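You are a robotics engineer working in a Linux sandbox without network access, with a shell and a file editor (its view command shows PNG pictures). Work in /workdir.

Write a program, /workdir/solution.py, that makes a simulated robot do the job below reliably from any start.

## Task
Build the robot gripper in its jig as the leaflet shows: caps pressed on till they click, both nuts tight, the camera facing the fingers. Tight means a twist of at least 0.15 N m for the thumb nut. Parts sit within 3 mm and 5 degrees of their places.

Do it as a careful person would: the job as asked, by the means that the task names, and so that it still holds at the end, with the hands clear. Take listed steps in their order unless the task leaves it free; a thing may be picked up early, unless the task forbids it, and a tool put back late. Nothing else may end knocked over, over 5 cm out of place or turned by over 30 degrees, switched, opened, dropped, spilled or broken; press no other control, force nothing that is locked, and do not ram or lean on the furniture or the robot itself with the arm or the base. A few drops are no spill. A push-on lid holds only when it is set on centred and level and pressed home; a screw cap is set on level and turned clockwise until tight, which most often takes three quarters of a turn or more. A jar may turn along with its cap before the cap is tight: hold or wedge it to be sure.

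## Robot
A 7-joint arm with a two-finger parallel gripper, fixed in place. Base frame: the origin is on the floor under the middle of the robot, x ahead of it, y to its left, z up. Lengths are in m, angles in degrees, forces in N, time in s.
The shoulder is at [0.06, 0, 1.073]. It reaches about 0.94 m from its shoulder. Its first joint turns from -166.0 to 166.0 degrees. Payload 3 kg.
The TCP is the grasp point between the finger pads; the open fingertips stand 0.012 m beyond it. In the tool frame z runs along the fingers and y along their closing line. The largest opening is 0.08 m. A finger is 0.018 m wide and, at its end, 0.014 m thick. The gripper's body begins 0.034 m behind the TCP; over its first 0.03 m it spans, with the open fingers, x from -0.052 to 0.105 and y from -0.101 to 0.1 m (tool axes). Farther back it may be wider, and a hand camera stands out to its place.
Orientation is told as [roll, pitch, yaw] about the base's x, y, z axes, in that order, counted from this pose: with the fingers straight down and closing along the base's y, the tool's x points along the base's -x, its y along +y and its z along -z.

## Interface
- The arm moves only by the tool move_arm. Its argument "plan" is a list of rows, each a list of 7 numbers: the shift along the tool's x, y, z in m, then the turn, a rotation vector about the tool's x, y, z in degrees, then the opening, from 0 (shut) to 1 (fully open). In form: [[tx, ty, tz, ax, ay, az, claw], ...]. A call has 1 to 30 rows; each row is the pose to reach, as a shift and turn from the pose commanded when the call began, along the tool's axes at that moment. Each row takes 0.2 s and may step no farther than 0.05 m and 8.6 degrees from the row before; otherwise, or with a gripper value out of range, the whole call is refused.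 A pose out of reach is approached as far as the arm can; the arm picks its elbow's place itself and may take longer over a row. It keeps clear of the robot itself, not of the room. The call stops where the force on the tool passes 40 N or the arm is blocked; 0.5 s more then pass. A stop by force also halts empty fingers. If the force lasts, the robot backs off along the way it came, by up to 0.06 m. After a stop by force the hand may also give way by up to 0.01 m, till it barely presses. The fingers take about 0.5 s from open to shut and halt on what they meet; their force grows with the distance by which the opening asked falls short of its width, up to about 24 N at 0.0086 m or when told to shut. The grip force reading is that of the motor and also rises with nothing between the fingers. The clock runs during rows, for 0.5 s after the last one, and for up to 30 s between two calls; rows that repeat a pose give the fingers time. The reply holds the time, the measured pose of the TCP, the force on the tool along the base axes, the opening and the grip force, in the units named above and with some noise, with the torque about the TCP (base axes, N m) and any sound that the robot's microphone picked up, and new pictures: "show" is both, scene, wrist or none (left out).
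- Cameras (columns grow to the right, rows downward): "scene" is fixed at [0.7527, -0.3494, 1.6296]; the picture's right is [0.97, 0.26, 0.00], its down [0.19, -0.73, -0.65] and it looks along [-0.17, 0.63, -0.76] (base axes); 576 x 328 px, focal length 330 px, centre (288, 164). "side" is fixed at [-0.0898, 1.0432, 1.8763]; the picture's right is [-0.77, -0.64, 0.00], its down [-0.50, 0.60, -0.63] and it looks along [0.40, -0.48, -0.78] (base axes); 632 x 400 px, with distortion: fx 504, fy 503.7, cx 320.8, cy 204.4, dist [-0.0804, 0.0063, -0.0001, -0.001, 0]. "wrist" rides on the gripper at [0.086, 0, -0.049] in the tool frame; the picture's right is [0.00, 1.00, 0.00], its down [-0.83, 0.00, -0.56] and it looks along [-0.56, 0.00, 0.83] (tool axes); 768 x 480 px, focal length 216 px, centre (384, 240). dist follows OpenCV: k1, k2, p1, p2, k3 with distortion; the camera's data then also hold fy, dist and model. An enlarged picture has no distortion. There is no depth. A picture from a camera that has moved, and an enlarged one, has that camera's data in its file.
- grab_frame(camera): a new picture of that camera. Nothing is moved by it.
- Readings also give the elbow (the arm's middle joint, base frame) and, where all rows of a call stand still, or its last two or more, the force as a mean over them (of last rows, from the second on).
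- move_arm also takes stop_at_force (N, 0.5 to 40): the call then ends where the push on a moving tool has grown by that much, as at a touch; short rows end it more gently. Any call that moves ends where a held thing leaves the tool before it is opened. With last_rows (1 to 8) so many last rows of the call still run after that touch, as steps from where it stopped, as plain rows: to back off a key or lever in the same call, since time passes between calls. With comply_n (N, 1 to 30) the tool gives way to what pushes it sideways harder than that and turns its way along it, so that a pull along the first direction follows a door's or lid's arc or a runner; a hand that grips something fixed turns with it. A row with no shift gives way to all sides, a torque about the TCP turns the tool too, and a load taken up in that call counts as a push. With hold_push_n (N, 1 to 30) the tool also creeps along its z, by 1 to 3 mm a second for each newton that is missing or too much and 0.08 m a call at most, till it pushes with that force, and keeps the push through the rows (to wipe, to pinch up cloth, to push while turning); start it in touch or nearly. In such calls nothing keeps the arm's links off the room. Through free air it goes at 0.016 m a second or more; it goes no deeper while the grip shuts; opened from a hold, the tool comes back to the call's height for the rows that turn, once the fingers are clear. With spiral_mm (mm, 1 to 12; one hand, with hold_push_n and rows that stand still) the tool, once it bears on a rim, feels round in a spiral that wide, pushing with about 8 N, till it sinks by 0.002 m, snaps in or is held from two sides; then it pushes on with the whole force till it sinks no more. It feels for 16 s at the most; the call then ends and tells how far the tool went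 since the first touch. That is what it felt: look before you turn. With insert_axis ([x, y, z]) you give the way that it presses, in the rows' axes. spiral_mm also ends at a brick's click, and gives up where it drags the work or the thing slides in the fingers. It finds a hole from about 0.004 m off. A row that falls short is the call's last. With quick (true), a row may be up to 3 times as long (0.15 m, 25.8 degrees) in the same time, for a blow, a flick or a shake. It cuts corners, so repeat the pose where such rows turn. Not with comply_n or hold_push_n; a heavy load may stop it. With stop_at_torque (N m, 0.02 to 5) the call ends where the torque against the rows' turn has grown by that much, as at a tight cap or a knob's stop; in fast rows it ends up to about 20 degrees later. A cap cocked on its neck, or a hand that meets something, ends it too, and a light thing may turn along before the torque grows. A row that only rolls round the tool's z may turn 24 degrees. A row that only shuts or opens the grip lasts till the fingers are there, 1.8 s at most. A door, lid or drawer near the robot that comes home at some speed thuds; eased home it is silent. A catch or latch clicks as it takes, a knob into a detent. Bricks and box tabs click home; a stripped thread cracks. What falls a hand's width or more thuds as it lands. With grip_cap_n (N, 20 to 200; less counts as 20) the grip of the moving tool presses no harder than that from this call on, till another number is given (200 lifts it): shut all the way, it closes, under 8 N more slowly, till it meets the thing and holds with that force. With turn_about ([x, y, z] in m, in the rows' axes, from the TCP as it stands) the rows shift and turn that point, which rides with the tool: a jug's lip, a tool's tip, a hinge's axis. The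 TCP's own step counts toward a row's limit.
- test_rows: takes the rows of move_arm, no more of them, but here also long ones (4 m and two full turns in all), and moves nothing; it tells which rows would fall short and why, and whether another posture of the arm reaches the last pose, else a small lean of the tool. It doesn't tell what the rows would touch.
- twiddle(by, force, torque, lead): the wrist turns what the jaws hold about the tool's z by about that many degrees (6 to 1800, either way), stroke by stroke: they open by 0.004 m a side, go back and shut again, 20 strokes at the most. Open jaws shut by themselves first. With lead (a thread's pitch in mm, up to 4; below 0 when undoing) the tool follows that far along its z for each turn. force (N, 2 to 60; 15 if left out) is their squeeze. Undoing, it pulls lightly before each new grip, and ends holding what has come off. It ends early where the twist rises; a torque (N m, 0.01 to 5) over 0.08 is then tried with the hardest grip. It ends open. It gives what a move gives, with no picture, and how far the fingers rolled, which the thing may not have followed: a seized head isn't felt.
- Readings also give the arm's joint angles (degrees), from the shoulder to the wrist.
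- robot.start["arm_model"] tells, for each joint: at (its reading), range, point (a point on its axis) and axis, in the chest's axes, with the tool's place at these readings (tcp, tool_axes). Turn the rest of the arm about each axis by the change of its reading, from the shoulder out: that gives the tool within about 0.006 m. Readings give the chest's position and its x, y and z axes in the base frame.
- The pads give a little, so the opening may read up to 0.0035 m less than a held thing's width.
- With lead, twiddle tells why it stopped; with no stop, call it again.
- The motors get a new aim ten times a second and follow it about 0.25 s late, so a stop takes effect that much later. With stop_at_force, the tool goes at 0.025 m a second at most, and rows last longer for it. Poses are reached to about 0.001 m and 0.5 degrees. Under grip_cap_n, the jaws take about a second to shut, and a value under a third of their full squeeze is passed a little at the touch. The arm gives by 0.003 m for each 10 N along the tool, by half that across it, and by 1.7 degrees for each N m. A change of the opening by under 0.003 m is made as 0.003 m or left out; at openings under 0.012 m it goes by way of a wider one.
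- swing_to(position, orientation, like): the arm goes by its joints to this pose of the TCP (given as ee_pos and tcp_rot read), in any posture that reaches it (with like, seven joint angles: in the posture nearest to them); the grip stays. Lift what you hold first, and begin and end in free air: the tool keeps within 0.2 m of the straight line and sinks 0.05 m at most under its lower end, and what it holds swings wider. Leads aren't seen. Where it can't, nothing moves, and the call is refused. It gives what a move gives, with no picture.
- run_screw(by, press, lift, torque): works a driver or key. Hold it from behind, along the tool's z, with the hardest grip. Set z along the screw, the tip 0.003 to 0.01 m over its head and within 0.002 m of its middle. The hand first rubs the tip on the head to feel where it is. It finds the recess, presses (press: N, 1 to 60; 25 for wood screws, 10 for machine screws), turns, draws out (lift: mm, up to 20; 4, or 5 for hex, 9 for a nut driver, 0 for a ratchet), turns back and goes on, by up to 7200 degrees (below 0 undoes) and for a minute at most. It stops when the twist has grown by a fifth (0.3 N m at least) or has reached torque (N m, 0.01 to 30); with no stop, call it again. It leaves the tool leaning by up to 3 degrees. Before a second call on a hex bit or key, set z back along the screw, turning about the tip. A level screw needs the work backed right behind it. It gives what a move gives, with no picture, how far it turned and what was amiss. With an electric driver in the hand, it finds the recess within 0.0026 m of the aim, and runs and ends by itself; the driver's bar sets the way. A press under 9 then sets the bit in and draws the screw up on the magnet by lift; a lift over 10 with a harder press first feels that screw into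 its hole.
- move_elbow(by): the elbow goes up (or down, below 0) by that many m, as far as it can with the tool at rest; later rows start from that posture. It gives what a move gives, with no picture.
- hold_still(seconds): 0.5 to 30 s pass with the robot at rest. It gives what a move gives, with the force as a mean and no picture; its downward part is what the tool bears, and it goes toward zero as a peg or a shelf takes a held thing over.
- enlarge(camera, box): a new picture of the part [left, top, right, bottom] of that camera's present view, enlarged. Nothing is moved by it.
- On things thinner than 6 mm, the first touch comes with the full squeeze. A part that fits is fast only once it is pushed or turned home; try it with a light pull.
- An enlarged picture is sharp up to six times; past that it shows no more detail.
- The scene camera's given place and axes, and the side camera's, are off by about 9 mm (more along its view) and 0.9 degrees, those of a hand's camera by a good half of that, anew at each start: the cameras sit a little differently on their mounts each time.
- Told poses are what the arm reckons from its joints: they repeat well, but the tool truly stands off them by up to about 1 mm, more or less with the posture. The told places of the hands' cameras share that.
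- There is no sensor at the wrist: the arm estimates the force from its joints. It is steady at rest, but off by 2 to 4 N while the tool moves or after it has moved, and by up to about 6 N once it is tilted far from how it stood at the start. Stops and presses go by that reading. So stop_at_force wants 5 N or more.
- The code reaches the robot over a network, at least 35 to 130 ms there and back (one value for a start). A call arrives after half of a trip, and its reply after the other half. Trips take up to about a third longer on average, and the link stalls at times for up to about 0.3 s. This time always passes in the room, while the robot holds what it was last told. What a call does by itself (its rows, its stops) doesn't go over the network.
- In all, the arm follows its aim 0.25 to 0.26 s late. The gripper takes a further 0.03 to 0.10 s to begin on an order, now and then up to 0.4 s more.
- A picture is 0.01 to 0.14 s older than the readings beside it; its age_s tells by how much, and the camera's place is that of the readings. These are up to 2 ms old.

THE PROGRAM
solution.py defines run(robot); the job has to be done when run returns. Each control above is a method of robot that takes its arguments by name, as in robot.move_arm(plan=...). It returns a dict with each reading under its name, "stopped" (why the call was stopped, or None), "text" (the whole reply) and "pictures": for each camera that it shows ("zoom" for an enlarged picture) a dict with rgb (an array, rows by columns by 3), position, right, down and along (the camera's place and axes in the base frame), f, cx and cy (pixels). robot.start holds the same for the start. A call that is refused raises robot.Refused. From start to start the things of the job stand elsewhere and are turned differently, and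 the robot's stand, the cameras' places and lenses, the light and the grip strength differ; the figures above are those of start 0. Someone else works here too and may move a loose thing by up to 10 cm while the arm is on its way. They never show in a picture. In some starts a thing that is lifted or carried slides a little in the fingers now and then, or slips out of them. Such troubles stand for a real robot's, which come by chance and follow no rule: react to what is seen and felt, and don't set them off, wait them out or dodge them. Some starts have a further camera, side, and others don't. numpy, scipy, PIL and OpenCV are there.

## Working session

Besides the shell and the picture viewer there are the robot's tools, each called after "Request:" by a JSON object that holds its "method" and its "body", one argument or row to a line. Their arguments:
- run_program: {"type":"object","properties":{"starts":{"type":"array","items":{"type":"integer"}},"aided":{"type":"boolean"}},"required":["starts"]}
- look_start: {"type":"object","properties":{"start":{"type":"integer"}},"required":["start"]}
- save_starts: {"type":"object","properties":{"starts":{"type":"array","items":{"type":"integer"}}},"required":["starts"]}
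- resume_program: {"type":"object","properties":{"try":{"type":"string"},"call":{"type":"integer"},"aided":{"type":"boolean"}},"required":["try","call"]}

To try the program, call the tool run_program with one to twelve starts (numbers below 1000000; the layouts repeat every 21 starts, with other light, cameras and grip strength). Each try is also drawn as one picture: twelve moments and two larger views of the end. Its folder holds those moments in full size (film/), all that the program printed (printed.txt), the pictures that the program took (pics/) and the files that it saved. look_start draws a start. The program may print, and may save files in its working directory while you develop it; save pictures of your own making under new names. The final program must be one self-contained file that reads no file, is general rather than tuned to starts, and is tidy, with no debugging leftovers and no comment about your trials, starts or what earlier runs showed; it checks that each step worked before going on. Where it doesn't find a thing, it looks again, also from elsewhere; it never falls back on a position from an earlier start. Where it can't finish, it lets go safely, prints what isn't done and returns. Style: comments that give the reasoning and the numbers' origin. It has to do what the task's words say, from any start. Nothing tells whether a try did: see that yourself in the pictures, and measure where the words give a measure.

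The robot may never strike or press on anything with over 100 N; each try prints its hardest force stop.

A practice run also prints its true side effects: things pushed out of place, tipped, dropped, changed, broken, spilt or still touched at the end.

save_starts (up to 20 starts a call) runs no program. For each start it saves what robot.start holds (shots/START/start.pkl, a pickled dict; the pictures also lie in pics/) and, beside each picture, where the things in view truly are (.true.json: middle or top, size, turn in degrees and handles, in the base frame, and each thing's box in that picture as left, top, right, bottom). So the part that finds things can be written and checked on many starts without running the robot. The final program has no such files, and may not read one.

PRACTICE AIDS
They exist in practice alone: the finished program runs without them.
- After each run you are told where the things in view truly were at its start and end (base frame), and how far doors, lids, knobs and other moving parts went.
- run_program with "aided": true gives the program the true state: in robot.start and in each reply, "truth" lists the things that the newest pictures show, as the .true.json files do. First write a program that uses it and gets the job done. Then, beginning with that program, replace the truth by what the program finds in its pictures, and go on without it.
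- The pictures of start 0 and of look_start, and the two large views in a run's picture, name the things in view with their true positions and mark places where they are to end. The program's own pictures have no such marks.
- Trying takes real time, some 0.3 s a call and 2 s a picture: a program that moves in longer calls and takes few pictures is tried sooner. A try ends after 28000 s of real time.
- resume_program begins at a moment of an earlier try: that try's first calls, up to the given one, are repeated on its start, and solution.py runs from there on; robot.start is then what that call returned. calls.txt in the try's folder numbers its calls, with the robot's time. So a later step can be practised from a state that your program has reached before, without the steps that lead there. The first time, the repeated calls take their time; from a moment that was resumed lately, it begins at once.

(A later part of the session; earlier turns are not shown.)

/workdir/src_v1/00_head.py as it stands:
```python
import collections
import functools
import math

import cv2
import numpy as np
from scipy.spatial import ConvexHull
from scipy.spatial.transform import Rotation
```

```bash
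cd /workdir && ls && wc -l src/*.py && cat devwrap.py && cat mk.py && cat dev.py rf.py
```

```text
build.sh
cal.pkl
cal0.npy
cal_a.py
dev.py
devwrap.py
jigs.pkl
lg.sh
lib0.py
meas.py
mk.py
mont.py
pfit.pkl
pfit.py
pics
pmodels.py
probes
r1.py
rf.py
runs
shots
solution.py
src
src_v1
start0
t1.py
t10.py
t11.py
t12.py
t13.py
t2.py
t3.py
t4.py
t5.py
t6.py
t7.py
t8.py
t9.py
truth.py
v
   12 src/00_head.py
  194 src/10_geom.py
  148 src/20_shapes.py
  153 src/30_fit.py
  115 src/40_arm.py
   57 src/50_find.py
  238 src/55_parts.py
  114 src/57_kinds.py
  106 src/60_plan.py
  122 src/65_grasp.py
  253 src/70_bench.py
  137 src/80_job.py
  195 src/85_build.py
 1844 total


# ================================================================ DEV ONLY
import pickle as _pk, time as _tm, base64 as _b64, traceback as _tb, zlib as _zl
np.set_printoptions(suppress=True, linewidth=200, precision=2)
_LOG = open('log.txt', 'w'); _S = dict(calls=0, pics=0, t0=_tm.time(), pic=None, builder=None)
def _log(*a):
    print('[%d %.0f]' % (_S['calls'], _tm.time() - _S['t0']), *a, file=_LOG); _LOG.flush()
class _Robot:
    def __init__(s, r): s._r = r; s.start = r.start; s.Refused = r.Refused
    def __getattr__(s, n):
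        f = getattr(s._r, n)
        def g(**k):
            _S['calls'] += 1
            r = f(**k)
            if n not in ('enlarge', 'grab_frame'):
                extra = {a: b for a, b in r.items() if a not in ('clock','ee_pos','tcp_rot','wrist_force','moment','width','finger_force','joint angles','elbow','chest position','chest axes','text','pictures','stopped','truth','mean force') and b is not None and not a.startswith(('joints allow','stopped in'))}
                _log('   ', n, len(k.get('plan', ())), {a: b for a, b in k.items() if a != 'plan'} or '', 't%.0f' % r['clock'], np.array(r['ee_pos']) * 1000, np.array(r['tcp_rot']), 'F', np.array(r['wrist_force']), 'w%.1f' % (r['width'] * 1000), 'g%.0f' % r['finger_force'], 'J', np.array(r['joint angles']).round().astype(int), 'STOP ' + str(r['stopped']).split('; the commanded')[0] if r.get('stopped') else '', extra or '')
                if n != 'move_arm' or 'spiral_mm' in k or 'click' in r['text'] or 'thud' in r['text']: _log('      TEXT', r['text'][:900].replace('\n', ' | '))
            return r
        return g
_look = Arm.look
def _look2(s, points=None):
    p = _look(s, points); p.n = _S['calls']; _S['pic'] = p
    _pk.dump((dict(rgb=cv2.imencode('.png', p.rgb)[1], f=p.f, cx=p.cx + .5, cy=p.cy + .5), p.tool, s.mount, p.width, _state(_S['builder'])), open('p%03d.pkl' % p.n, 'wb'))
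    _log('    look f=%.0f' % p.f); return p
Arm.look = _look2
_fit = Fit.__init__
def _fit2(s, *a, **k):
    _fit(s, *a, **k); _S.setdefault('fits', []).append(s)
Fit.__init__ = _fit2
def _draw(name, fits):
    p = _S['pic']; im = (255 * (p.rgb[..., ::-1] / 255.) ** 0.6).astype(np.uint8).copy()
    for f in fits:
        for e, place in getattr(f, 'seen', []):
            if e.picture is not p: continue
            T = place(f.x); uv = p.pixels(apply(T, e.points)); ok = (e.weight > 0) & (np.abs(e.misses(T)) < 0.3)
            for (u, v), o in zip(np.rint(uv).astype(int), ok):
                if 0 <= u < im.shape[1] and 0 <= v < im.shape[0]: im[v, u] = (0, 255, 0) if o else (0, 0, 255)
    cv2.putText(im, name, (4, 14), 0, 0.5, (0, 255, 255), 1)
    cv2.imwrite('o%03d_%s.jpg' % (p.n, name.split()[0]), im, [1, 92])
def _fmt(v):
    if isinstance(v, np.ndarray) and v.shape == (4, 4): return str(np.r_[v[:3, 3], yaw_of(v)])
    if isinstance(v, Loose): return '%s %.2f %s' % (v.kind.name, v.score, _fmt(v.T))
    if isinstance(v, Grasp): return 'grasp(hold %s tool %s pitch %s open %.1f cost %.1f seat %s)' % (tuple(v.hold)[:5], _fmt(v.tool @ DOWN), v.pitch, v.opening, v.cost, v.seat and v.seat[1:])
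    if isinstance(v, (Step, Kind)): return v.name
    if isinstance(v, tuple): return '(' + ', '.join(_fmt(x) for x in v) + ')'
    if isinstance(v, (list, dict, Picture)): return '.'
    if isinstance(v, float): return '%.2f' % v
    return str(v) if len(str(v)) < 80 else '.'
def _trace(cls, name, fits=0, pre=False):
    f = getattr(cls, name, None)
    if f is None: return
    def g(s, *a, **k):
        if name == 'refit' and _S.get('in_review'): return f(s, *a, **k)
        if name == 'review': _S['in_review'] = True
        if pre: _log('>', name, *[_fmt(x) for x in a])
        n0 = len(_S.setdefault('fits', [])); t = _tm.process_time()
        h0 = getattr(s, 'held', None); r = f(s, *a, **k)
        if name == 'refit_held': pv = apply(h0, s.grasp.hold[:3]); _log('      HELD', s.kind.name, tuple(s.grasp.hold)[:4], untwist(pose(*-pv) @ s.held @ inv(h0) @ pose(*pv)))
        if name == 'review': _S['in_review'] = False
        _log('<', name, *[_fmt(x) for x in a], '->', _fmt(r), 'cpu %.1f' % (_tm.process_time() - t))
        if fits:
            fs = _S['fits'][n0:]
            for q in sorted(fs, key=lambda q: -q.count)[:fits]: _log('      fit sup %.2f share %.2f n %d x' % (q.support, q.share, q.count), q.x[:30], 'err', q.error[:6])
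            if fs and _S['pic'] is not None: _draw(name + ' ' + ' '.join(_fmt(x) for x in a)[:40], [max(fs, key=lambda q: q.count)])
            del _S['fits'][n0:]
        elif name in ('review', 'set_up', 'find_fixtures'): del _S['fits'][n0:]
        if name == 'scan': _log('      loose', '; '.join(_fmt(x) for x in s.loose))
        if name == 'find_fixtures': _log('      fixtures', *[_fmt(inv(s.jig) @ T) for _, T in s.fixtures], 'jig', _fmt(s.jig), 'mount', untwist(inv(s.arm.told_mount) @ s.arm.mount))
        if name in ('scan', 'do', 'pick'): _save()
        return r
    setattr(cls, name, g)
_KINDS = {st.kind.name: st.kind for st in STEPS}
def _state(b):
    be = b.bench; shapes = [f[0] for f in FIXTURES]
    return dict(mount=b.arm.mount, told=b.arm.told_mount, lens={k: v for k, v in b.arm.lens.items() if k in ('f', 'cx', 'cy')}, opening=b.arm.opening, jig=be.jig, T=b.arm.T, width=b.arm.width,
                fixtures=[(shapes.index(s), T) for s, T in be.fixtures], loose=[(p.score, p.kind.name, p.T) for p in be.loose], built=[STEPS.index(s) for s in be.built],
                kind=b.kind and b.kind.name, held=b.held, grasp=b.grasp and (tuple(b.grasp.hold), *b.grasp[1:]))
def _restore(b, st):
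    be = b.bench; a = b.arm
    a.mount, a.told_mount, a.opening = st['mount'], st['told'], st['opening']; a.lens = dict(st['lens'], rgb=np.zeros((480, 768, 3), np.uint8))
    be.jig = st['jig']; be.fixtures = [(FIXTURES[k][0], T) for k, T in st['fixtures']]
    be.loose = [Loose(s, _KINDS[n], T) for s, n, T in st['loose']]; be.built = [STEPS[k] for k in st['built']]
    b.kind = st['kind'] and _KINDS[st['kind']]; b.held = st['held']; b.grasp = st['grasp'] and Grasp(Hold(*st['grasp'][0]), *st['grasp'][1:])
def _save():
    b = _S['builder']
    if b.kind is None:
        _pk.dump(_state(b), open('s%03d.pkl' % _S['calls'], 'wb')); _log('SAVED', _S['calls'], 'built', len(b.bench.built))
for _n in ('set_up', 'find_fixtures', 'scan', 'review'): _trace(Bench, _n)
_trace(Bench, 'refit', 3); _trace(Bench, 'measure', 1)
for _n in ('refit_held', 'check', 'seated'): _trace(Builder, _n, 1)
for _n in ('choose', 'note'): _trace(Builder, _n)
for _n in ('do', 'pick', 'put_down', 'insert', 'press', 'tighten', 'recover'): _trace(Builder, _n, pre=True)
_init = Builder.__init__
def _init2(s, robot):
    if _RESUME:
        robot.start = dict(robot.start, pictures={'wrist': dict(right=[1, 0, 0], down=[0, 1, 0], along=[0, 0, 1], position=[0, 0, 0])})
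    _init(s, robot); _S['builder'] = s
    if _RESUME:
        _restore(s, _pk.loads(_zl.decompress(_b64.b64decode(_RESUME[1])))); _S['calls'] = _RESUME[0]
        s.bench.set_up = s.bench.find_fixtures = lambda: None
        scan = s.bench.scan; s.bench.scan = lambda *a, **k: scan(*a, **k) if a or k else None
        do = s.do; s.do = lambda step: None if step in s.bench.built else do(step)
    do2 = s.do
    def do3(step):
        if STEPS.index(step) >= _UNTIL: raise GiveUp('dev stop')
        return do2(step)
    s.do = do3
Builder.__init__ = _init2
_run = run
def run(robot):
    try: _run(_Robot(robot))
    except Exception: _log(_tb.format_exc()); print(_tb.format_exc())
    b = _S['builder']; print('built', len(b.bench.built), 'calls', _S['calls'], 'real %.0f s' % (_tm.time() - _S['t0']), 'cpu %.0f' % _tm.process_time())
"""mk.py [until] [run call [statefile]] [+probe.py] -> dev solution.py"""
import sys,glob,base64,zlib,ast,pickle
extra=[a[1:] for a in sys.argv if a.startswith('+')]; a=[x for x in sys.argv if not x.startswith('+')]
until=int(a[1]) if len(a)>1 else 99
res=None
if len(a)>3:
    d=glob.glob(f'/workdir/runs/{a[2]}*')[0]
    st=pickle.load(open(f'{d}/{a[4]}.pkl' if len(a)>4 else f'{d}/s{int(a[3]):03d}.pkl','rb'))
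    if isinstance(st,tuple): st=st[-1]
    res=(int(a[3]),base64.b64encode(zlib.compress(pickle.dumps(st))).decode())
src=''.join(open(f).read() for f in sorted(glob.glob('/workdir/src/[0-8]*.py')))
src+=f'\n_UNTIL={until}\n_RESUME={res!r}\n'+open('/workdir/devwrap.py').read()+''.join(open(f).read() for f in extra)
ast.parse(src); open('/workdir/solution.py','w').write(src); print(len(src.splitlines()),'lines')
import sys,pickle,glob,json,time
import numpy as np
np.set_printoptions(suppress=True,linewidth=200,precision=2)
def load(*names):
    g={}
    src=''
    for n in names: src+=open(glob.glob(f'/workdir/src/{n}*.py')[0]).read()
    exec(compile(src,'src','exec'),g); return g
def overlay(g,pic,items,blockers=(),crop=None,gam=0.55,zoom=1):
    import cv2
    im=(255*(pic.rgb[...,::-1]/255.)**gam).astype(np.uint8).copy()
    if zoom!=1: im=cv2.resize(im,None,fx=zoom,fy=zoom,interpolation=cv2.INTER_CUBIC)
    inv=g['inv']; C=inv(pic.camera)
    for k,(shape,T) in enumerate(items):
        bl=[(s,C@U) for s,U in list(blockers)+[it for j,it in enumerate(items) if j!=k]]
        e=g['Edges'](pic,shape,C@T,bl,most=3000)
        for (u,v),o in zip(e.uv,e.outline):
            u,v=int(round((u+.5)*zoom-.5)),int(round((v+.5)*zoom-.5))
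            if 0<=u<im.shape[1] and 0<=v<im.shape[0]: im[v,u]=(0,0,255) if o else (255,0,255)
    return im
"""refine parametric shapes on run pictures: each picture has its own pose."""
from dev import *
import cv2,re,os
from mont import mont
g=load('00','10','20','30','40','50','55','57','60','70'); globals().update({k:v for k,v in g.items() if not k.startswith('__')})
KINDS={s.kind.name:s.kind for s in STEPS}
class D(dict):
    __getattr__=dict.__getitem__
# keep the sample index in Edges
src=open('src/30_fit.py').read().replace('self.tangents = shape.tangents[i]','self.tangents = shape.tangents[i]; self.index = i')
exec(src,g); Edges=g['Edges']; Fit=g['Fit']; Picture=g['Picture']
def getpic(run,n):
    d,tool,mount,width,st=pickle.load(open(glob.glob(f'runs/{run}*/p{n:03d}.pkl')[0],'rb'))
    d=dict(d,rgb=cv2.imdecode(d['rgb'],1)); return Picture(d,tool,mount,width),st
def things(st,skip=None):
    out=[(JIG,st['jig'])]+[(STEPS[k].kind.shape,st['jig']@STEPS[k].seat) for k in st['built'] if k!=skip]
    return out
def observations(runs,name):
    obs=[]; kind=KINDS[name]
    for run in runs:
        for f in sorted(glob.glob(f'runs/{run}*/p[0-9]*.pkl')):
            n=int(re.findall(r'p(\d+)\.pkl',f)[0]); pic,st=getpic(run,n)
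            if pic.f<500 or st['jig'] is None: continue
            c=[(T,None,'loose') for s,k,T in st['loose'] if k==name]+[(st['jig']@STEPS[k].seat,k,'built') for k in st['built'] if STEPS[k].kind.name==name]
            if st['kind']==name: c.append((pic.tool@st['held'],None,'held'))
            for T,k,how in c:
                P=apply(inv(pic.camera)@T,kind.shape.corners)
                if P[:,2].min()<10 or pic.inside(pic.pixels(P)).mean()<.5 or pic.f/np.median(P[:,2])<4.5: continue
                v=inv(pic.camera); bl=things(st,k)+[(jaws_shape(round(pic.width)),pic.tool)]
                if st['kind'] and how!='held': bl.append((KINDS[st['kind']].shape,pic.tool@st['held']))
                bl=[(s,v@U) for s,U in bl]
                sp=[1.5,1.5,.6,.2,.2,3*bool(kind.period)] if how!='held' else [1,.4,1,1,2,2*bool(kind.period)]
                fit=Fit([(pic,kind.shape,lambda x:v@T@about(kind.middle,twist(x)),bl)],sp)
                if fit.support>.7 and fit.count>100: obs.append(D(run=run,n=n,pic=pic,T=T,x=fit.x,sp=np.maximum(sp,.01),bl=bl,how=how,mid=kind.middle))
    return obs
def corners(f,p):
    s,r=f(p); return np.concatenate([np.asarray(x,float) for _,x in s]+list(r))
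def refine(f,p,obs,fix='',reaches=(1.0,.7,.5,.35,.35)):
    p=D(p); keys=[k for k in p if k not in fix.split()]; K=len(keys)
    for reach in reaches:
        sh=Shape(*f(p)); dC=[(corners(f,D(p,**{k:p[k]+.01}))-sh.corners)/.01 for k in keys]; parts=[]
        for o in obs:
            pl=lambda x:inv(o.pic.camera)@o.T@about(o.mid,twist(x))
            T=pl(o.x); e=Edges(o.pic,sh,T,o.bl,1200); e.match(reach); r=e.misses(T)
            Jp=np.stack([(e.misses(pl(o.x+.01*np.eye(6)[k]))-r)/.01 for k in range(6)],1)
            P0=e.points; en=sh.ends[e.index]; t=sh.share[e.index][:,None]; Js=[]
            for d in dC:
                e.points=P0+.01*(d[en[:,0]]*(1-t)+d[en[:,1]]*t); Js.append((e.misses(T)-r)/.01)
            parts.append([o,Jp,np.stack(Js,1),r,e.weight,max(reach/3,.7/e.scale),np.zeros(6)])
        m=np.zeros(K)
        for _ in range(4):
            A=np.eye(K)*4.0; b=np.zeros(K); keep=[]
            for o,Jp,Js,r,w0,wd,mp in parts:
                w=.3*w0/wd**2/(1+((r+Jp@mp+Js@m)/wd)**2)**2
                H=np.linalg.inv(Jp.T@(w[:,None]*Jp)+np.diag(1/o.sp**2)); B=Jp.T@(w[:,None]*Js); c=Jp.T@(w*r)+o.x/o.sp**2
                A+=Js.T@(w[:,None]*Js)-B.T@H@B; b+=Js.T@(w*r)-B.T@H@c; keep.append((H,B,c))
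            m=-np.linalg.solve(A,b)
            for q,(H,B,c) in zip(parts,keep): q[6]=-H@(c+B@m)
        for k,d in zip(keys,m): p[k]+=d
        for q in parts: q[0]['x']=q[0].x+q[6]
    err=np.sqrt(np.diag(np.linalg.inv(A)))
    print(' '.join(f'{k}={p[k]:.2f}({e:.2f})' for k,e in zip(keys,err)), '| n',len(obs),'med',np.median(np.concatenate([np.abs(q[3][q[4]>0]) for q in parts])).round(3))
    for how in ('loose','held','built'):
        X=np.array([o.x for o in obs if o.how==how])
        if len(X): print(how,len(X),'mean',X.mean(0),'sd',X.std(0))
    return p
def show(f,p,obs,out='v/a.png',cols=2,w=None):
    sh=Shape(*f(p)); ims=[]
    for o in obs: ims.append(overlay(g,o.pic,[(sh,o.T@about(o.mid,twist(o.x)))],[(s,o.pic.camera@U) for s,U in o.bl]))
    mont(ims,out,cols,w)
```

```bash
cd /workdir && cat src/00_head.py src/10_geom.py src/20_shapes.py
```

```text
import collections
import functools
import itertools
import math

import cv2
import numpy as np
from scipy.sparse import coo_matrix, csgraph
from scipy.spatial import ConvexHull
from scipy.spatial.transform import Rotation


# ---------------------------------------------------------------- poses
# Inside the program lengths are in mm and angles in degrees; a pose is a 4 x 4 matrix.

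def pose(x=0.0, y=0.0, z=0.0, yaw=0.0):
    c, s = math.cos(math.radians(yaw)), math.sin(math.radians(yaw))
    return np.array([[c, -s, 0, x], [s, c, 0, y], [0, 0, 1, z], [0, 0, 0, 1.0]])


def twist(v):
    """The pose of a shift v[:3] and a rotation vector v[3:]."""
    T = np.eye(4)
    T[:3, :3] = cv2.Rodrigues(np.radians(np.asarray(v[3:6], float)))[0]
    T[:3, 3] = v[:3]
    return T


def untwist(T):
    return np.r_[T[:3, 3], Rotation.from_matrix(T[:3, :3]).as_rotvec(degrees=True)]


def inv(T):
    out = np.eye(4)
    out[:3, :3] = T[:3, :3].T
    out[:3, 3] = -T[:3, :3].T @ T[:3, 3]
    return out


def apply(T, points):
    return np.asarray(points, float) @ T[:3, :3].T + T[:3, 3]


def shifted(T, x=0.0, y=0.0, z=0.0):
    return pose(x, y, z) @ T


def about(point, T):
    """The motion T, made about this point."""
    return pose(*point) @ T @ pose(*-np.asarray(point))


def wrap(angle, period=360.0):
    return (angle + period / 2) % period - period / 2


def yaw_of(T):
    return math.degrees(math.atan2(T[1, 0], T[0, 0]))


def tilt_of(T):
    return math.degrees(math.acos(np.clip(T[2, 2], -1, 1)))


def lean_of(T):
    """The level rotation vector that takes the vertical to the z axis of T."""
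    axis = np.cross([0, 0, 1], T[:3, 2])
    return axis / max(np.linalg.norm(axis), 1e-9) * tilt_of(T)


def heading(angle):
    return np.array([math.cos(math.radians(angle)), math.sin(math.radians(angle))])


# ---------------------------------------------------------------- shapes
# A shape is a set of convex solids, each given by its corner points, and of rims: the edges of holes, in a top
# face or, at height 0, in the underside.

def ring(x, y, r, n=24, phase=0.0):
    a = np.radians(phase + np.arange(n) * 360.0 / n)
    return np.c_[x + r * np.cos(a), y + r * np.sin(a)]


def rect(x0, x1, y0, y1):
    return np.array([[x0, y0], [x1, y0], [x1, y1], [x0, y1]], float)


def rounded(outline, r):
    """A counter-clockwise convex outline with its corners rounded to radius r."""
    outline, out = np.asarray(outline, float), []
    for k, p in enumerate(outline):
        d0, d1 = p - outline[k - 1], outline[(k + 1) % len(outline)] - p
        a0 = math.degrees(math.atan2(-d0[0], d0[1]))
        turn = (math.degrees(math.atan2(-d1[0], d1[1])) - a0) % 360
        centre = p - heading(a0 + turn / 2) * r / math.cos(math.radians(turn / 2))
        out += [centre + r * heading(a0 + turn * t) for t in np.linspace(0, 1, 6)]
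    return np.array(out)


def level(outline, z):
    return np.c_[outline, np.full(len(outline), float(z))]


def prism(outline, z0, z1):
    return np.r_[level(outline, z0), level(outline, z1)]


def box(x0, x1, y0, y1, z0, z1):
    return prism(rect(x0, x1, y0, y1), z0, z1)


def rod(x, y, r, z0, z1):
    return prism(ring(x, y, r), z0, z1)


def pin(x, y, r, z0, z1, taper, bevel):
    """A rod whose last `taper` mm narrow by `bevel` mm all round."""
    return np.r_[rod(x, y, r, z0, z1 - taper), level(ring(x, y, r - bevel), z1)]


def bore(x, y, r, *heights):
    return [level(ring(x, y, r), z) for z in heights]


def lying_rod(r, y0, y1, z):
    return rod(0, z, r, y0, y1)[:, [0, 2, 1]]


class Shape:
    """Solids and rims, with their edges cut into samples that can be looked for in a picture."""

    def __init__(self, solids, rims=()):
        self.colours = [colour for colour, _ in solids]
        self.solids = [np.asarray(points, float) for _, points in solids]
        self.corners = np.concatenate(self.solids + list(rims))
        self.centres = np.array([(s.min(0) + s.max(0)) / 2 for s in self.solids])
        self.radii = np.array([np.linalg.norm(s - c, axis=1).max() for s, c in zip(self.solids, self.centres)])
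        self.planes, edges, first = [], [], 0
        for k, points in enumerate(self.solids):
            hull = ConvexHull(points)
            self.planes.append(np.unique(hull.equations.round(5), axis=0))
            normals = hull.equations[:, :3]
            for i, neighbours in enumerate(hull.neighbors):
                for corner, j in enumerate(neighbours):
                    if j > i and normals[i] @ normals[j] < 0.9999:
                        a, b = np.delete(hull.simplices[i], corner) + first
                        edges.append((a, b, k, normals[i], normals[j]))
            first += len(points)
        for rim in rims:
            for i, p in enumerate(rim):
                j = (i + 1) % len(rim)
                inward = np.cross([0, 0, 1], rim[j] - p)
                face = np.array([0, 0, 1.0 if p[2] > 0 else -1.0])
                edges.append((first + i, first + j, -1, face, inward / np.linalg.norm(inward)))
            first += len(rim)
        self._sample(*(np.array(column) for column in zip(*edges)))

    def _sample(self, a, b, owner, n1, n2):
        length = np.linalg.norm(self.corners[b] - self.corners[a], axis=1)
        step = np.clip(np.ptp(self.corners, axis=0).max() / 90, 0.5, 1.5)
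        count = np.maximum(1, np.round(length / step)).astype(int)
        e = np.repeat(np.arange(len(a)), count)
        t = (np.concatenate([np.arange(n) for n in count]) + 0.5) / count[e]
        a, b, owner, n1, n2 = a[e], b[e], owner[e], n1[e], n2[e]
        along = self.corners[b] - self.corners[a]
        points = self.corners[a] + along * t[:, None]
        # Where two solids join flush, or one is sunk in the other, there is no edge to be seen.
        cos = (n1 * n2).sum(1, keepdims=True)
        sin = np.sqrt(np.maximum(1 - cos ** 2, 1e-6))
        covered1 = self.contains(points + 0.1 * n1 - 0.1 * (n2 - cos * n1) / sin)
        covered2 = self.contains(points + 0.1 * n2 - 0.1 * (n1 - cos * n2) / sin)
        crease = (covered1 ^ covered2) & self.contains(points + 0.1 * (n1 + n2))
        keep = (owner < 0) | ~(covered1 | covered2) | crease
        self.ends, self.share, self.owner = np.c_[a, b][keep], t[keep], owner[keep]
        self.points, self.tangents = points[keep], (along / length[e, None])[keep]
        self.n1, self.n2, self.crease = n1[keep], n2[keep], crease[keep]
        self.sharp = cos[keep, 0] < 0.8      # flatter edges belong to a round face and show only in outline

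    def contains(self, points, margin=0.0):
        inside = np.zeros(len(points), bool)
        for planes, centre, radius in zip(self.planes, self.centres, self.radii):
            near = np.flatnonzero(((points - centre) ** 2).sum(1) < (radius + margin) ** 2)
            inside[near] |= (points[near] @ planes[:, :3].T + planes[:, 3]).max(1) < margin
        return inside

    def hides(self, eye, points, margin):
        """Which points does this shape, grown by margin, hide from the eye?"""
        rays = points - eye
        reach = np.linalg.norm(rays, axis=1)
        rays = rays / reach[:, None]
        offsets = self.centres - eye
        near = (offsets ** 2).sum(1) - (rays @ offsets.T) ** 2 < (self.radii + abs(margin)) ** 2
        hidden = np.zeros(len(points), bool)
        for k in np.flatnonzero(near.any(0)):
            if self.colours[k] == "clear":
                continue
            i = np.flatnonzero(near[:, k] & ~hidden)
            planes = self.planes[k]
            slope = rays[i] @ planes[:, :3].T
            cut = (margin - planes[:, :3] @ eye - planes[:, 3]) / np.where(np.abs(slope) < 1e-9, 1e-9, slope)
            enter = np.where(slope <= -1e-9, cut, 0).max(1)
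            leave = np.where(slope > -1e-9, cut, np.inf).min(1)
            hidden[i] = (enter < leave) & (enter < reach[i] - 0.3 - 3 * max(margin, 0))
        return hidden


# ---------------------------------------------------------------- the kit
# All sizes were measured from close pictures of the parts. The jig's axes: origin on the table between the two
# gear pivots, y toward the fingertips, x toward the orange side. A part's origin lies in its underside.

LINK = 55.0                                  # from a link's pivot to its pin
LINK_ANGLE = 50.0                            # the angle at which the jig's cradles hold the right-hand links
GEAR_PIVOT, GUIDE_PIVOT = (18.0, 0.0), (10.0, 34.0)
STUD = (42.5, -22.0)
PLATE = rect(-83.9, 83.9, -101, 148.8)       # the jig's base
JIG_PINS = ((-40.0, -50.0), (42.0, -50.0))
SLOT = (23.1, 83.5)                          # the middle of a finger's T-slot, from its first hole


def mirrored(points, side):
    return np.asarray(points, float) * (side, 1, 1)


def jig_shape():
    solids = [("plate", prism(PLATE, 0, 8.3)), ("grey", box(-15.9, 15.9, 22, 42, 8.3, 31.4))]
    for side, (x, y) in zip((-1, 1), JIG_PINS):
        solids += [("grey", box(x - 7.85, x + 7.85, -57.7, 3.7, 8.3, 31.4)),
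                   ("steel", pin(x, y, 3, 31.4, 40.8, 2.2, 1.1)),
                   ("grey", mirrored(box(27.25, 38.75, 116.4, 133.7, 8.3, 63), side))]
        for pivot in (GEAR_PIVOT, GUIDE_PIVOT):
            cradle = [box(-5.8, 5.8, -12.2, 12.2, 8.3, 52.8)]
            cradle += [np.r_[box(-5.2, 5.2, 7.75 * s, 12.2 * s, 52.8, 58.1),
                             level(rect(-5.2, 5.2, 8.6 * s, 11.3 * s), 59.3)] for s in (-1, 1)]
            T = pose(*pivot, 0, LINK_ANGLE) @ pose(53.05)
            solids += [("grey", mirrored(apply(T, points), side)) for points in cradle]
    return Shape(solids)


def plate_outline(back):
    return rounded([(-50.95, back), (50.95, back), (50.95, 2), (21, 44.9), (-21, 44.9), (-50.95, 2)], 5.35)


def frame_shape():
    solids = [("black", prism(plate_outline(-60), 0, 8)), ("black", box(-15.6, 15.6, -59.4, -50.75, 8, 29.6)),
              ("steel", lying_rod(12.1, -73.9, -59.4, 16.3)), ("steel", lying_rod(15.95, -81.6, -73.9, 16.3))]
    for side in (-1, 1):
        for x, y in (GEAR_PIVOT, GUIDE_PIVOT):
            solids += [("black", rod(side * x, y, 6.95, 8, 21.4)), ("steel", pin(side * x, y, 3, 21.4, 49, 2.2, 1.15))]
        x, y = STUD
        solids += [("steel", rod(side * x, y, 4.95, 8, 42)), ("steel", pin(side * x, y, 2.45, 42, 59, 1.4, 1))]
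    holes = [level(ring(x, y, 3.4, 8, 22.5), 8) for x, y in JIG_PINS]
    return Shape(solids, holes + [level(rect(-12.4, 28.4, -40.4, -19.6), 8)])


def servo_shape():
    case = np.r_[level(rect(-18.8, 18.8, -8.85, 8.85), 0), box(-19.8, 19.8, -9.85, 9.85, 1.5, 37.75)]
    shaft = np.r_[box(7, 13, -3, 3, 39.3, 48.5), level(rect(8, 12, -2, 2), 50.1)]
    return Shape([("black", case), ("black", box(-25.8, 25.8, -8.8, 8.8, 26.5, 29)),
                  ("black", rod(10, 0, 6.85, 37.75, 39.3)), ("yellow", shaft)])


def teeth(colour, angles, root, pitch, height):
    """Teeth of module 2 that reach 1.8 mm past the pitch circle."""
    flank = np.array([(root - 1, 1.8), (pitch, 1.2), (pitch + 1.8, 0.48)])
    return [(colour, apply(pose(yaw=a), prism(np.r_[flank, flank * (1, -1)], 0, height))) for a in angles]


def pinion_shape():
    solids = [("yellow", rod(0, 0, 9.5, 0, 9.9)), ("yellow", rod(0, 0, 8, 9.9, 18.7))]
    holes = [level(rect(-3.3, 3.3, -3.3, 3.3), z) for z in (0, 18.7)]
    return Shape(solids + teeth("yellow", range(0, 360, 30), 9.5, 12, 8.6), holes)


def link_shape(colour, tooth_angles=()):
    solids = [(colour, prism(np.r_[ring(0, 0, 6.95), ring(LINK, 0, 6.95)], 0, 9.75)),
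              (colour, rod(0, 0, 7.03, 9.75, 20)), ("steel", pin(LINK, 0, 4, 9.75, 27, 2.1, 1.2))]
    if tooth_angles:
        solids += [(colour, rod(0, 0, 15.4, 0, 9.75))] + teeth(colour, tooth_angles, 15.4, 18, 9.5)
    return Shape(solids, bore(0, 0, 3.15, 0, 20))


def finger_shape(colour, side):
    """The blue finger (side 1) or its mirror image, the orange one (side -1)."""
    solids = [prism(np.r_[ring(0, 0, 8), ring(8, 34, 8)], 0, 10),
              prism(np.r_[ring(8, 34, 8), ring(21.35, 66.4, 8)], 0, 10),
              box(13.55, 29.4, 66.4, 100.4, 0, 3), box(13.55, 20.15, 66.4, 100.4, 3, 16.9)]
    for end, s in ((66.4, -1), (100.4, 1)):
        solids += [box(20.15, 26, end, SLOT[1] + 9.3 * s, 3, 16.9), box(26, 29.4, end, SLOT[1] + 5.3 * s, 3, 16.9)]
    holes = [level(ring(side * x, y, 4.7, 8, 22.5), 10) for x, y in ((0, 0), (8, 34))]
    return Shape([(colour, mirrored(points, side)) for points in solids], holes)


def pad_shape():
    """The origin is under the middle of the T-foot; the ribbed red face looks along -x."""
    foot = np.r_[box(-2.45, 2.45, -9, 9, 2, 18), box(-1.6, 1.6, -7.8, 7.8, 0, 20)]
    ribs = [("red", box(-13.65, -13.2, y - 1.05, y + 1.05, 1, 19)) for y in np.linspace(-12.5, 12.5, 6)]
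    return Shape([("red", box(-13.2, -6.9, -15.7, 15.7, 0.5, 19.5)), ("black", box(-6.9, -2.45, -4.05, 4.05, 0, 20)),
                  ("black", foot)] + ribs)


def cap_shape():
    return Shape([("black", np.r_[rod(0, 0, 7.97, 0, 10.8), level(ring(0, 0, 7.65), 11.55),
                                  level(ring(0, 0, 6.9), 11.9)])], bore(0, 0, 4.3, 0))


def cover_shape():
    holes = [level(ring(side * x, y, r, 8, 22.5), 5.9) for side in (-1, 1)
             for (x, y), r in ((GEAR_PIVOT, 3.9), (GUIDE_PIVOT, 3.9), (STUD, 3.3))]
    return Shape([("clear", prism(plate_outline(-42), 0, 5.9)), ("black", box(-12.8, 12.8, 8.2, 25.85, 5.9, 19.85))],
                 holes + [level(rect(-6.4, 6.4, 12.65, 21.4), 19.85)])


def camera_shape():
    """The lens looks along y."""
    case = [level(rounded(rect(-14.95 + inset, 14.95 - inset, -9 + inset, 9 - inset), 2.02 - inset), z)
            for inset, rise in ((2, 0), (1, 0.27), (0.27, 1), (0, 2)) for z in (11.85 + rise, 36.1 - rise)]
    peg = np.r_[level(rect(-5.2, 5.2, -3.1, 3.1), 0), box(-6, 6, -4, 4, 1.5, 11.85)]
    return Shape([("teal", np.concatenate(case)), ("black", lying_rod(7.9, 9, 14.8, 24.1)), ("black", peg)])


def nut_shape():
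    """Shiny brass: the top looks yellow from anywhere, the sides may be almost black."""
    wheel = np.r_[rod(0, 0, 10.8, 3.9, 12.7), rod(0, 0, 10.1, 3.2, 13.5)]
    return Shape([("brass", wheel), ("brass", rod(0, 0, 6.3, 0, 3.2)), ("yellow", rod(0, 0, 9.9, 13.1, 13.3))],
                 bore(0, 0, 2.7, 0, 13.5))


def holder_shape():
    """A small stand that is screwed to the table and takes no part in the job."""
    solids = [box(-34.9, 34.9, -19.85, 19.85, 0, 7.55), box(-13.95, 13.95, -10.9, 10.9, 7.55, 21.7)]
    return Shape([("grey", points) for points in solids], [level(rect(-6.6, 6.6, -4.6, 4.6), 21.7)])


def board_shape(width):
    """A sheet 297 mm high (A3 or A4) that leans back by 30 degrees; the origin is under its lower edge."""
    strips = [box(-width / 2, width / 2, 0, 2, z, z + 27) for z in range(0, 297, 27)]
    return Shape([("white", apply(twist([0, 0, 6, -30, 0, 0]), strip)) for strip in strips])


def spool_shape():
    return Shape([("black", rod(0, 0, 100, z, z + 4)) for z in (0, 64, 128)] + [("white", rod(0, 0, 90, 4, 128))])


@functools.lru_cache(maxsize=64)
def jaws_shape(width):
    """The robot's own fingers at this opening and the body behind them, in the tool's axes."""
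    tip = [np.r_[level(rect(-8.75, 8.75, 0, 8.15), -5.45), level(rect(-5.75, 5.75, 0, 10.9), 12)],
           np.r_[level(rect(-9.85, 9.85, 8.15, 14.2), -5.45), level(rect(-5.8, 5.8, 10.9, 14.95), 12)],
           np.r_[level(rect(-9.85, 9.85, 8.15, 14.2), -5.45), level(rect(-10.15, 10.15, 19.2, 27.9), -26)]]
    return Shape([(colour, (points + (0, width / 2, 0)) * (1, side, 1))
                  for side in (-1, 1) for colour, points in zip(("black", "grey", "grey"), tip)]
                 + [("grey", box(-20, 20, -100, 100, -60, -34.3))])
```

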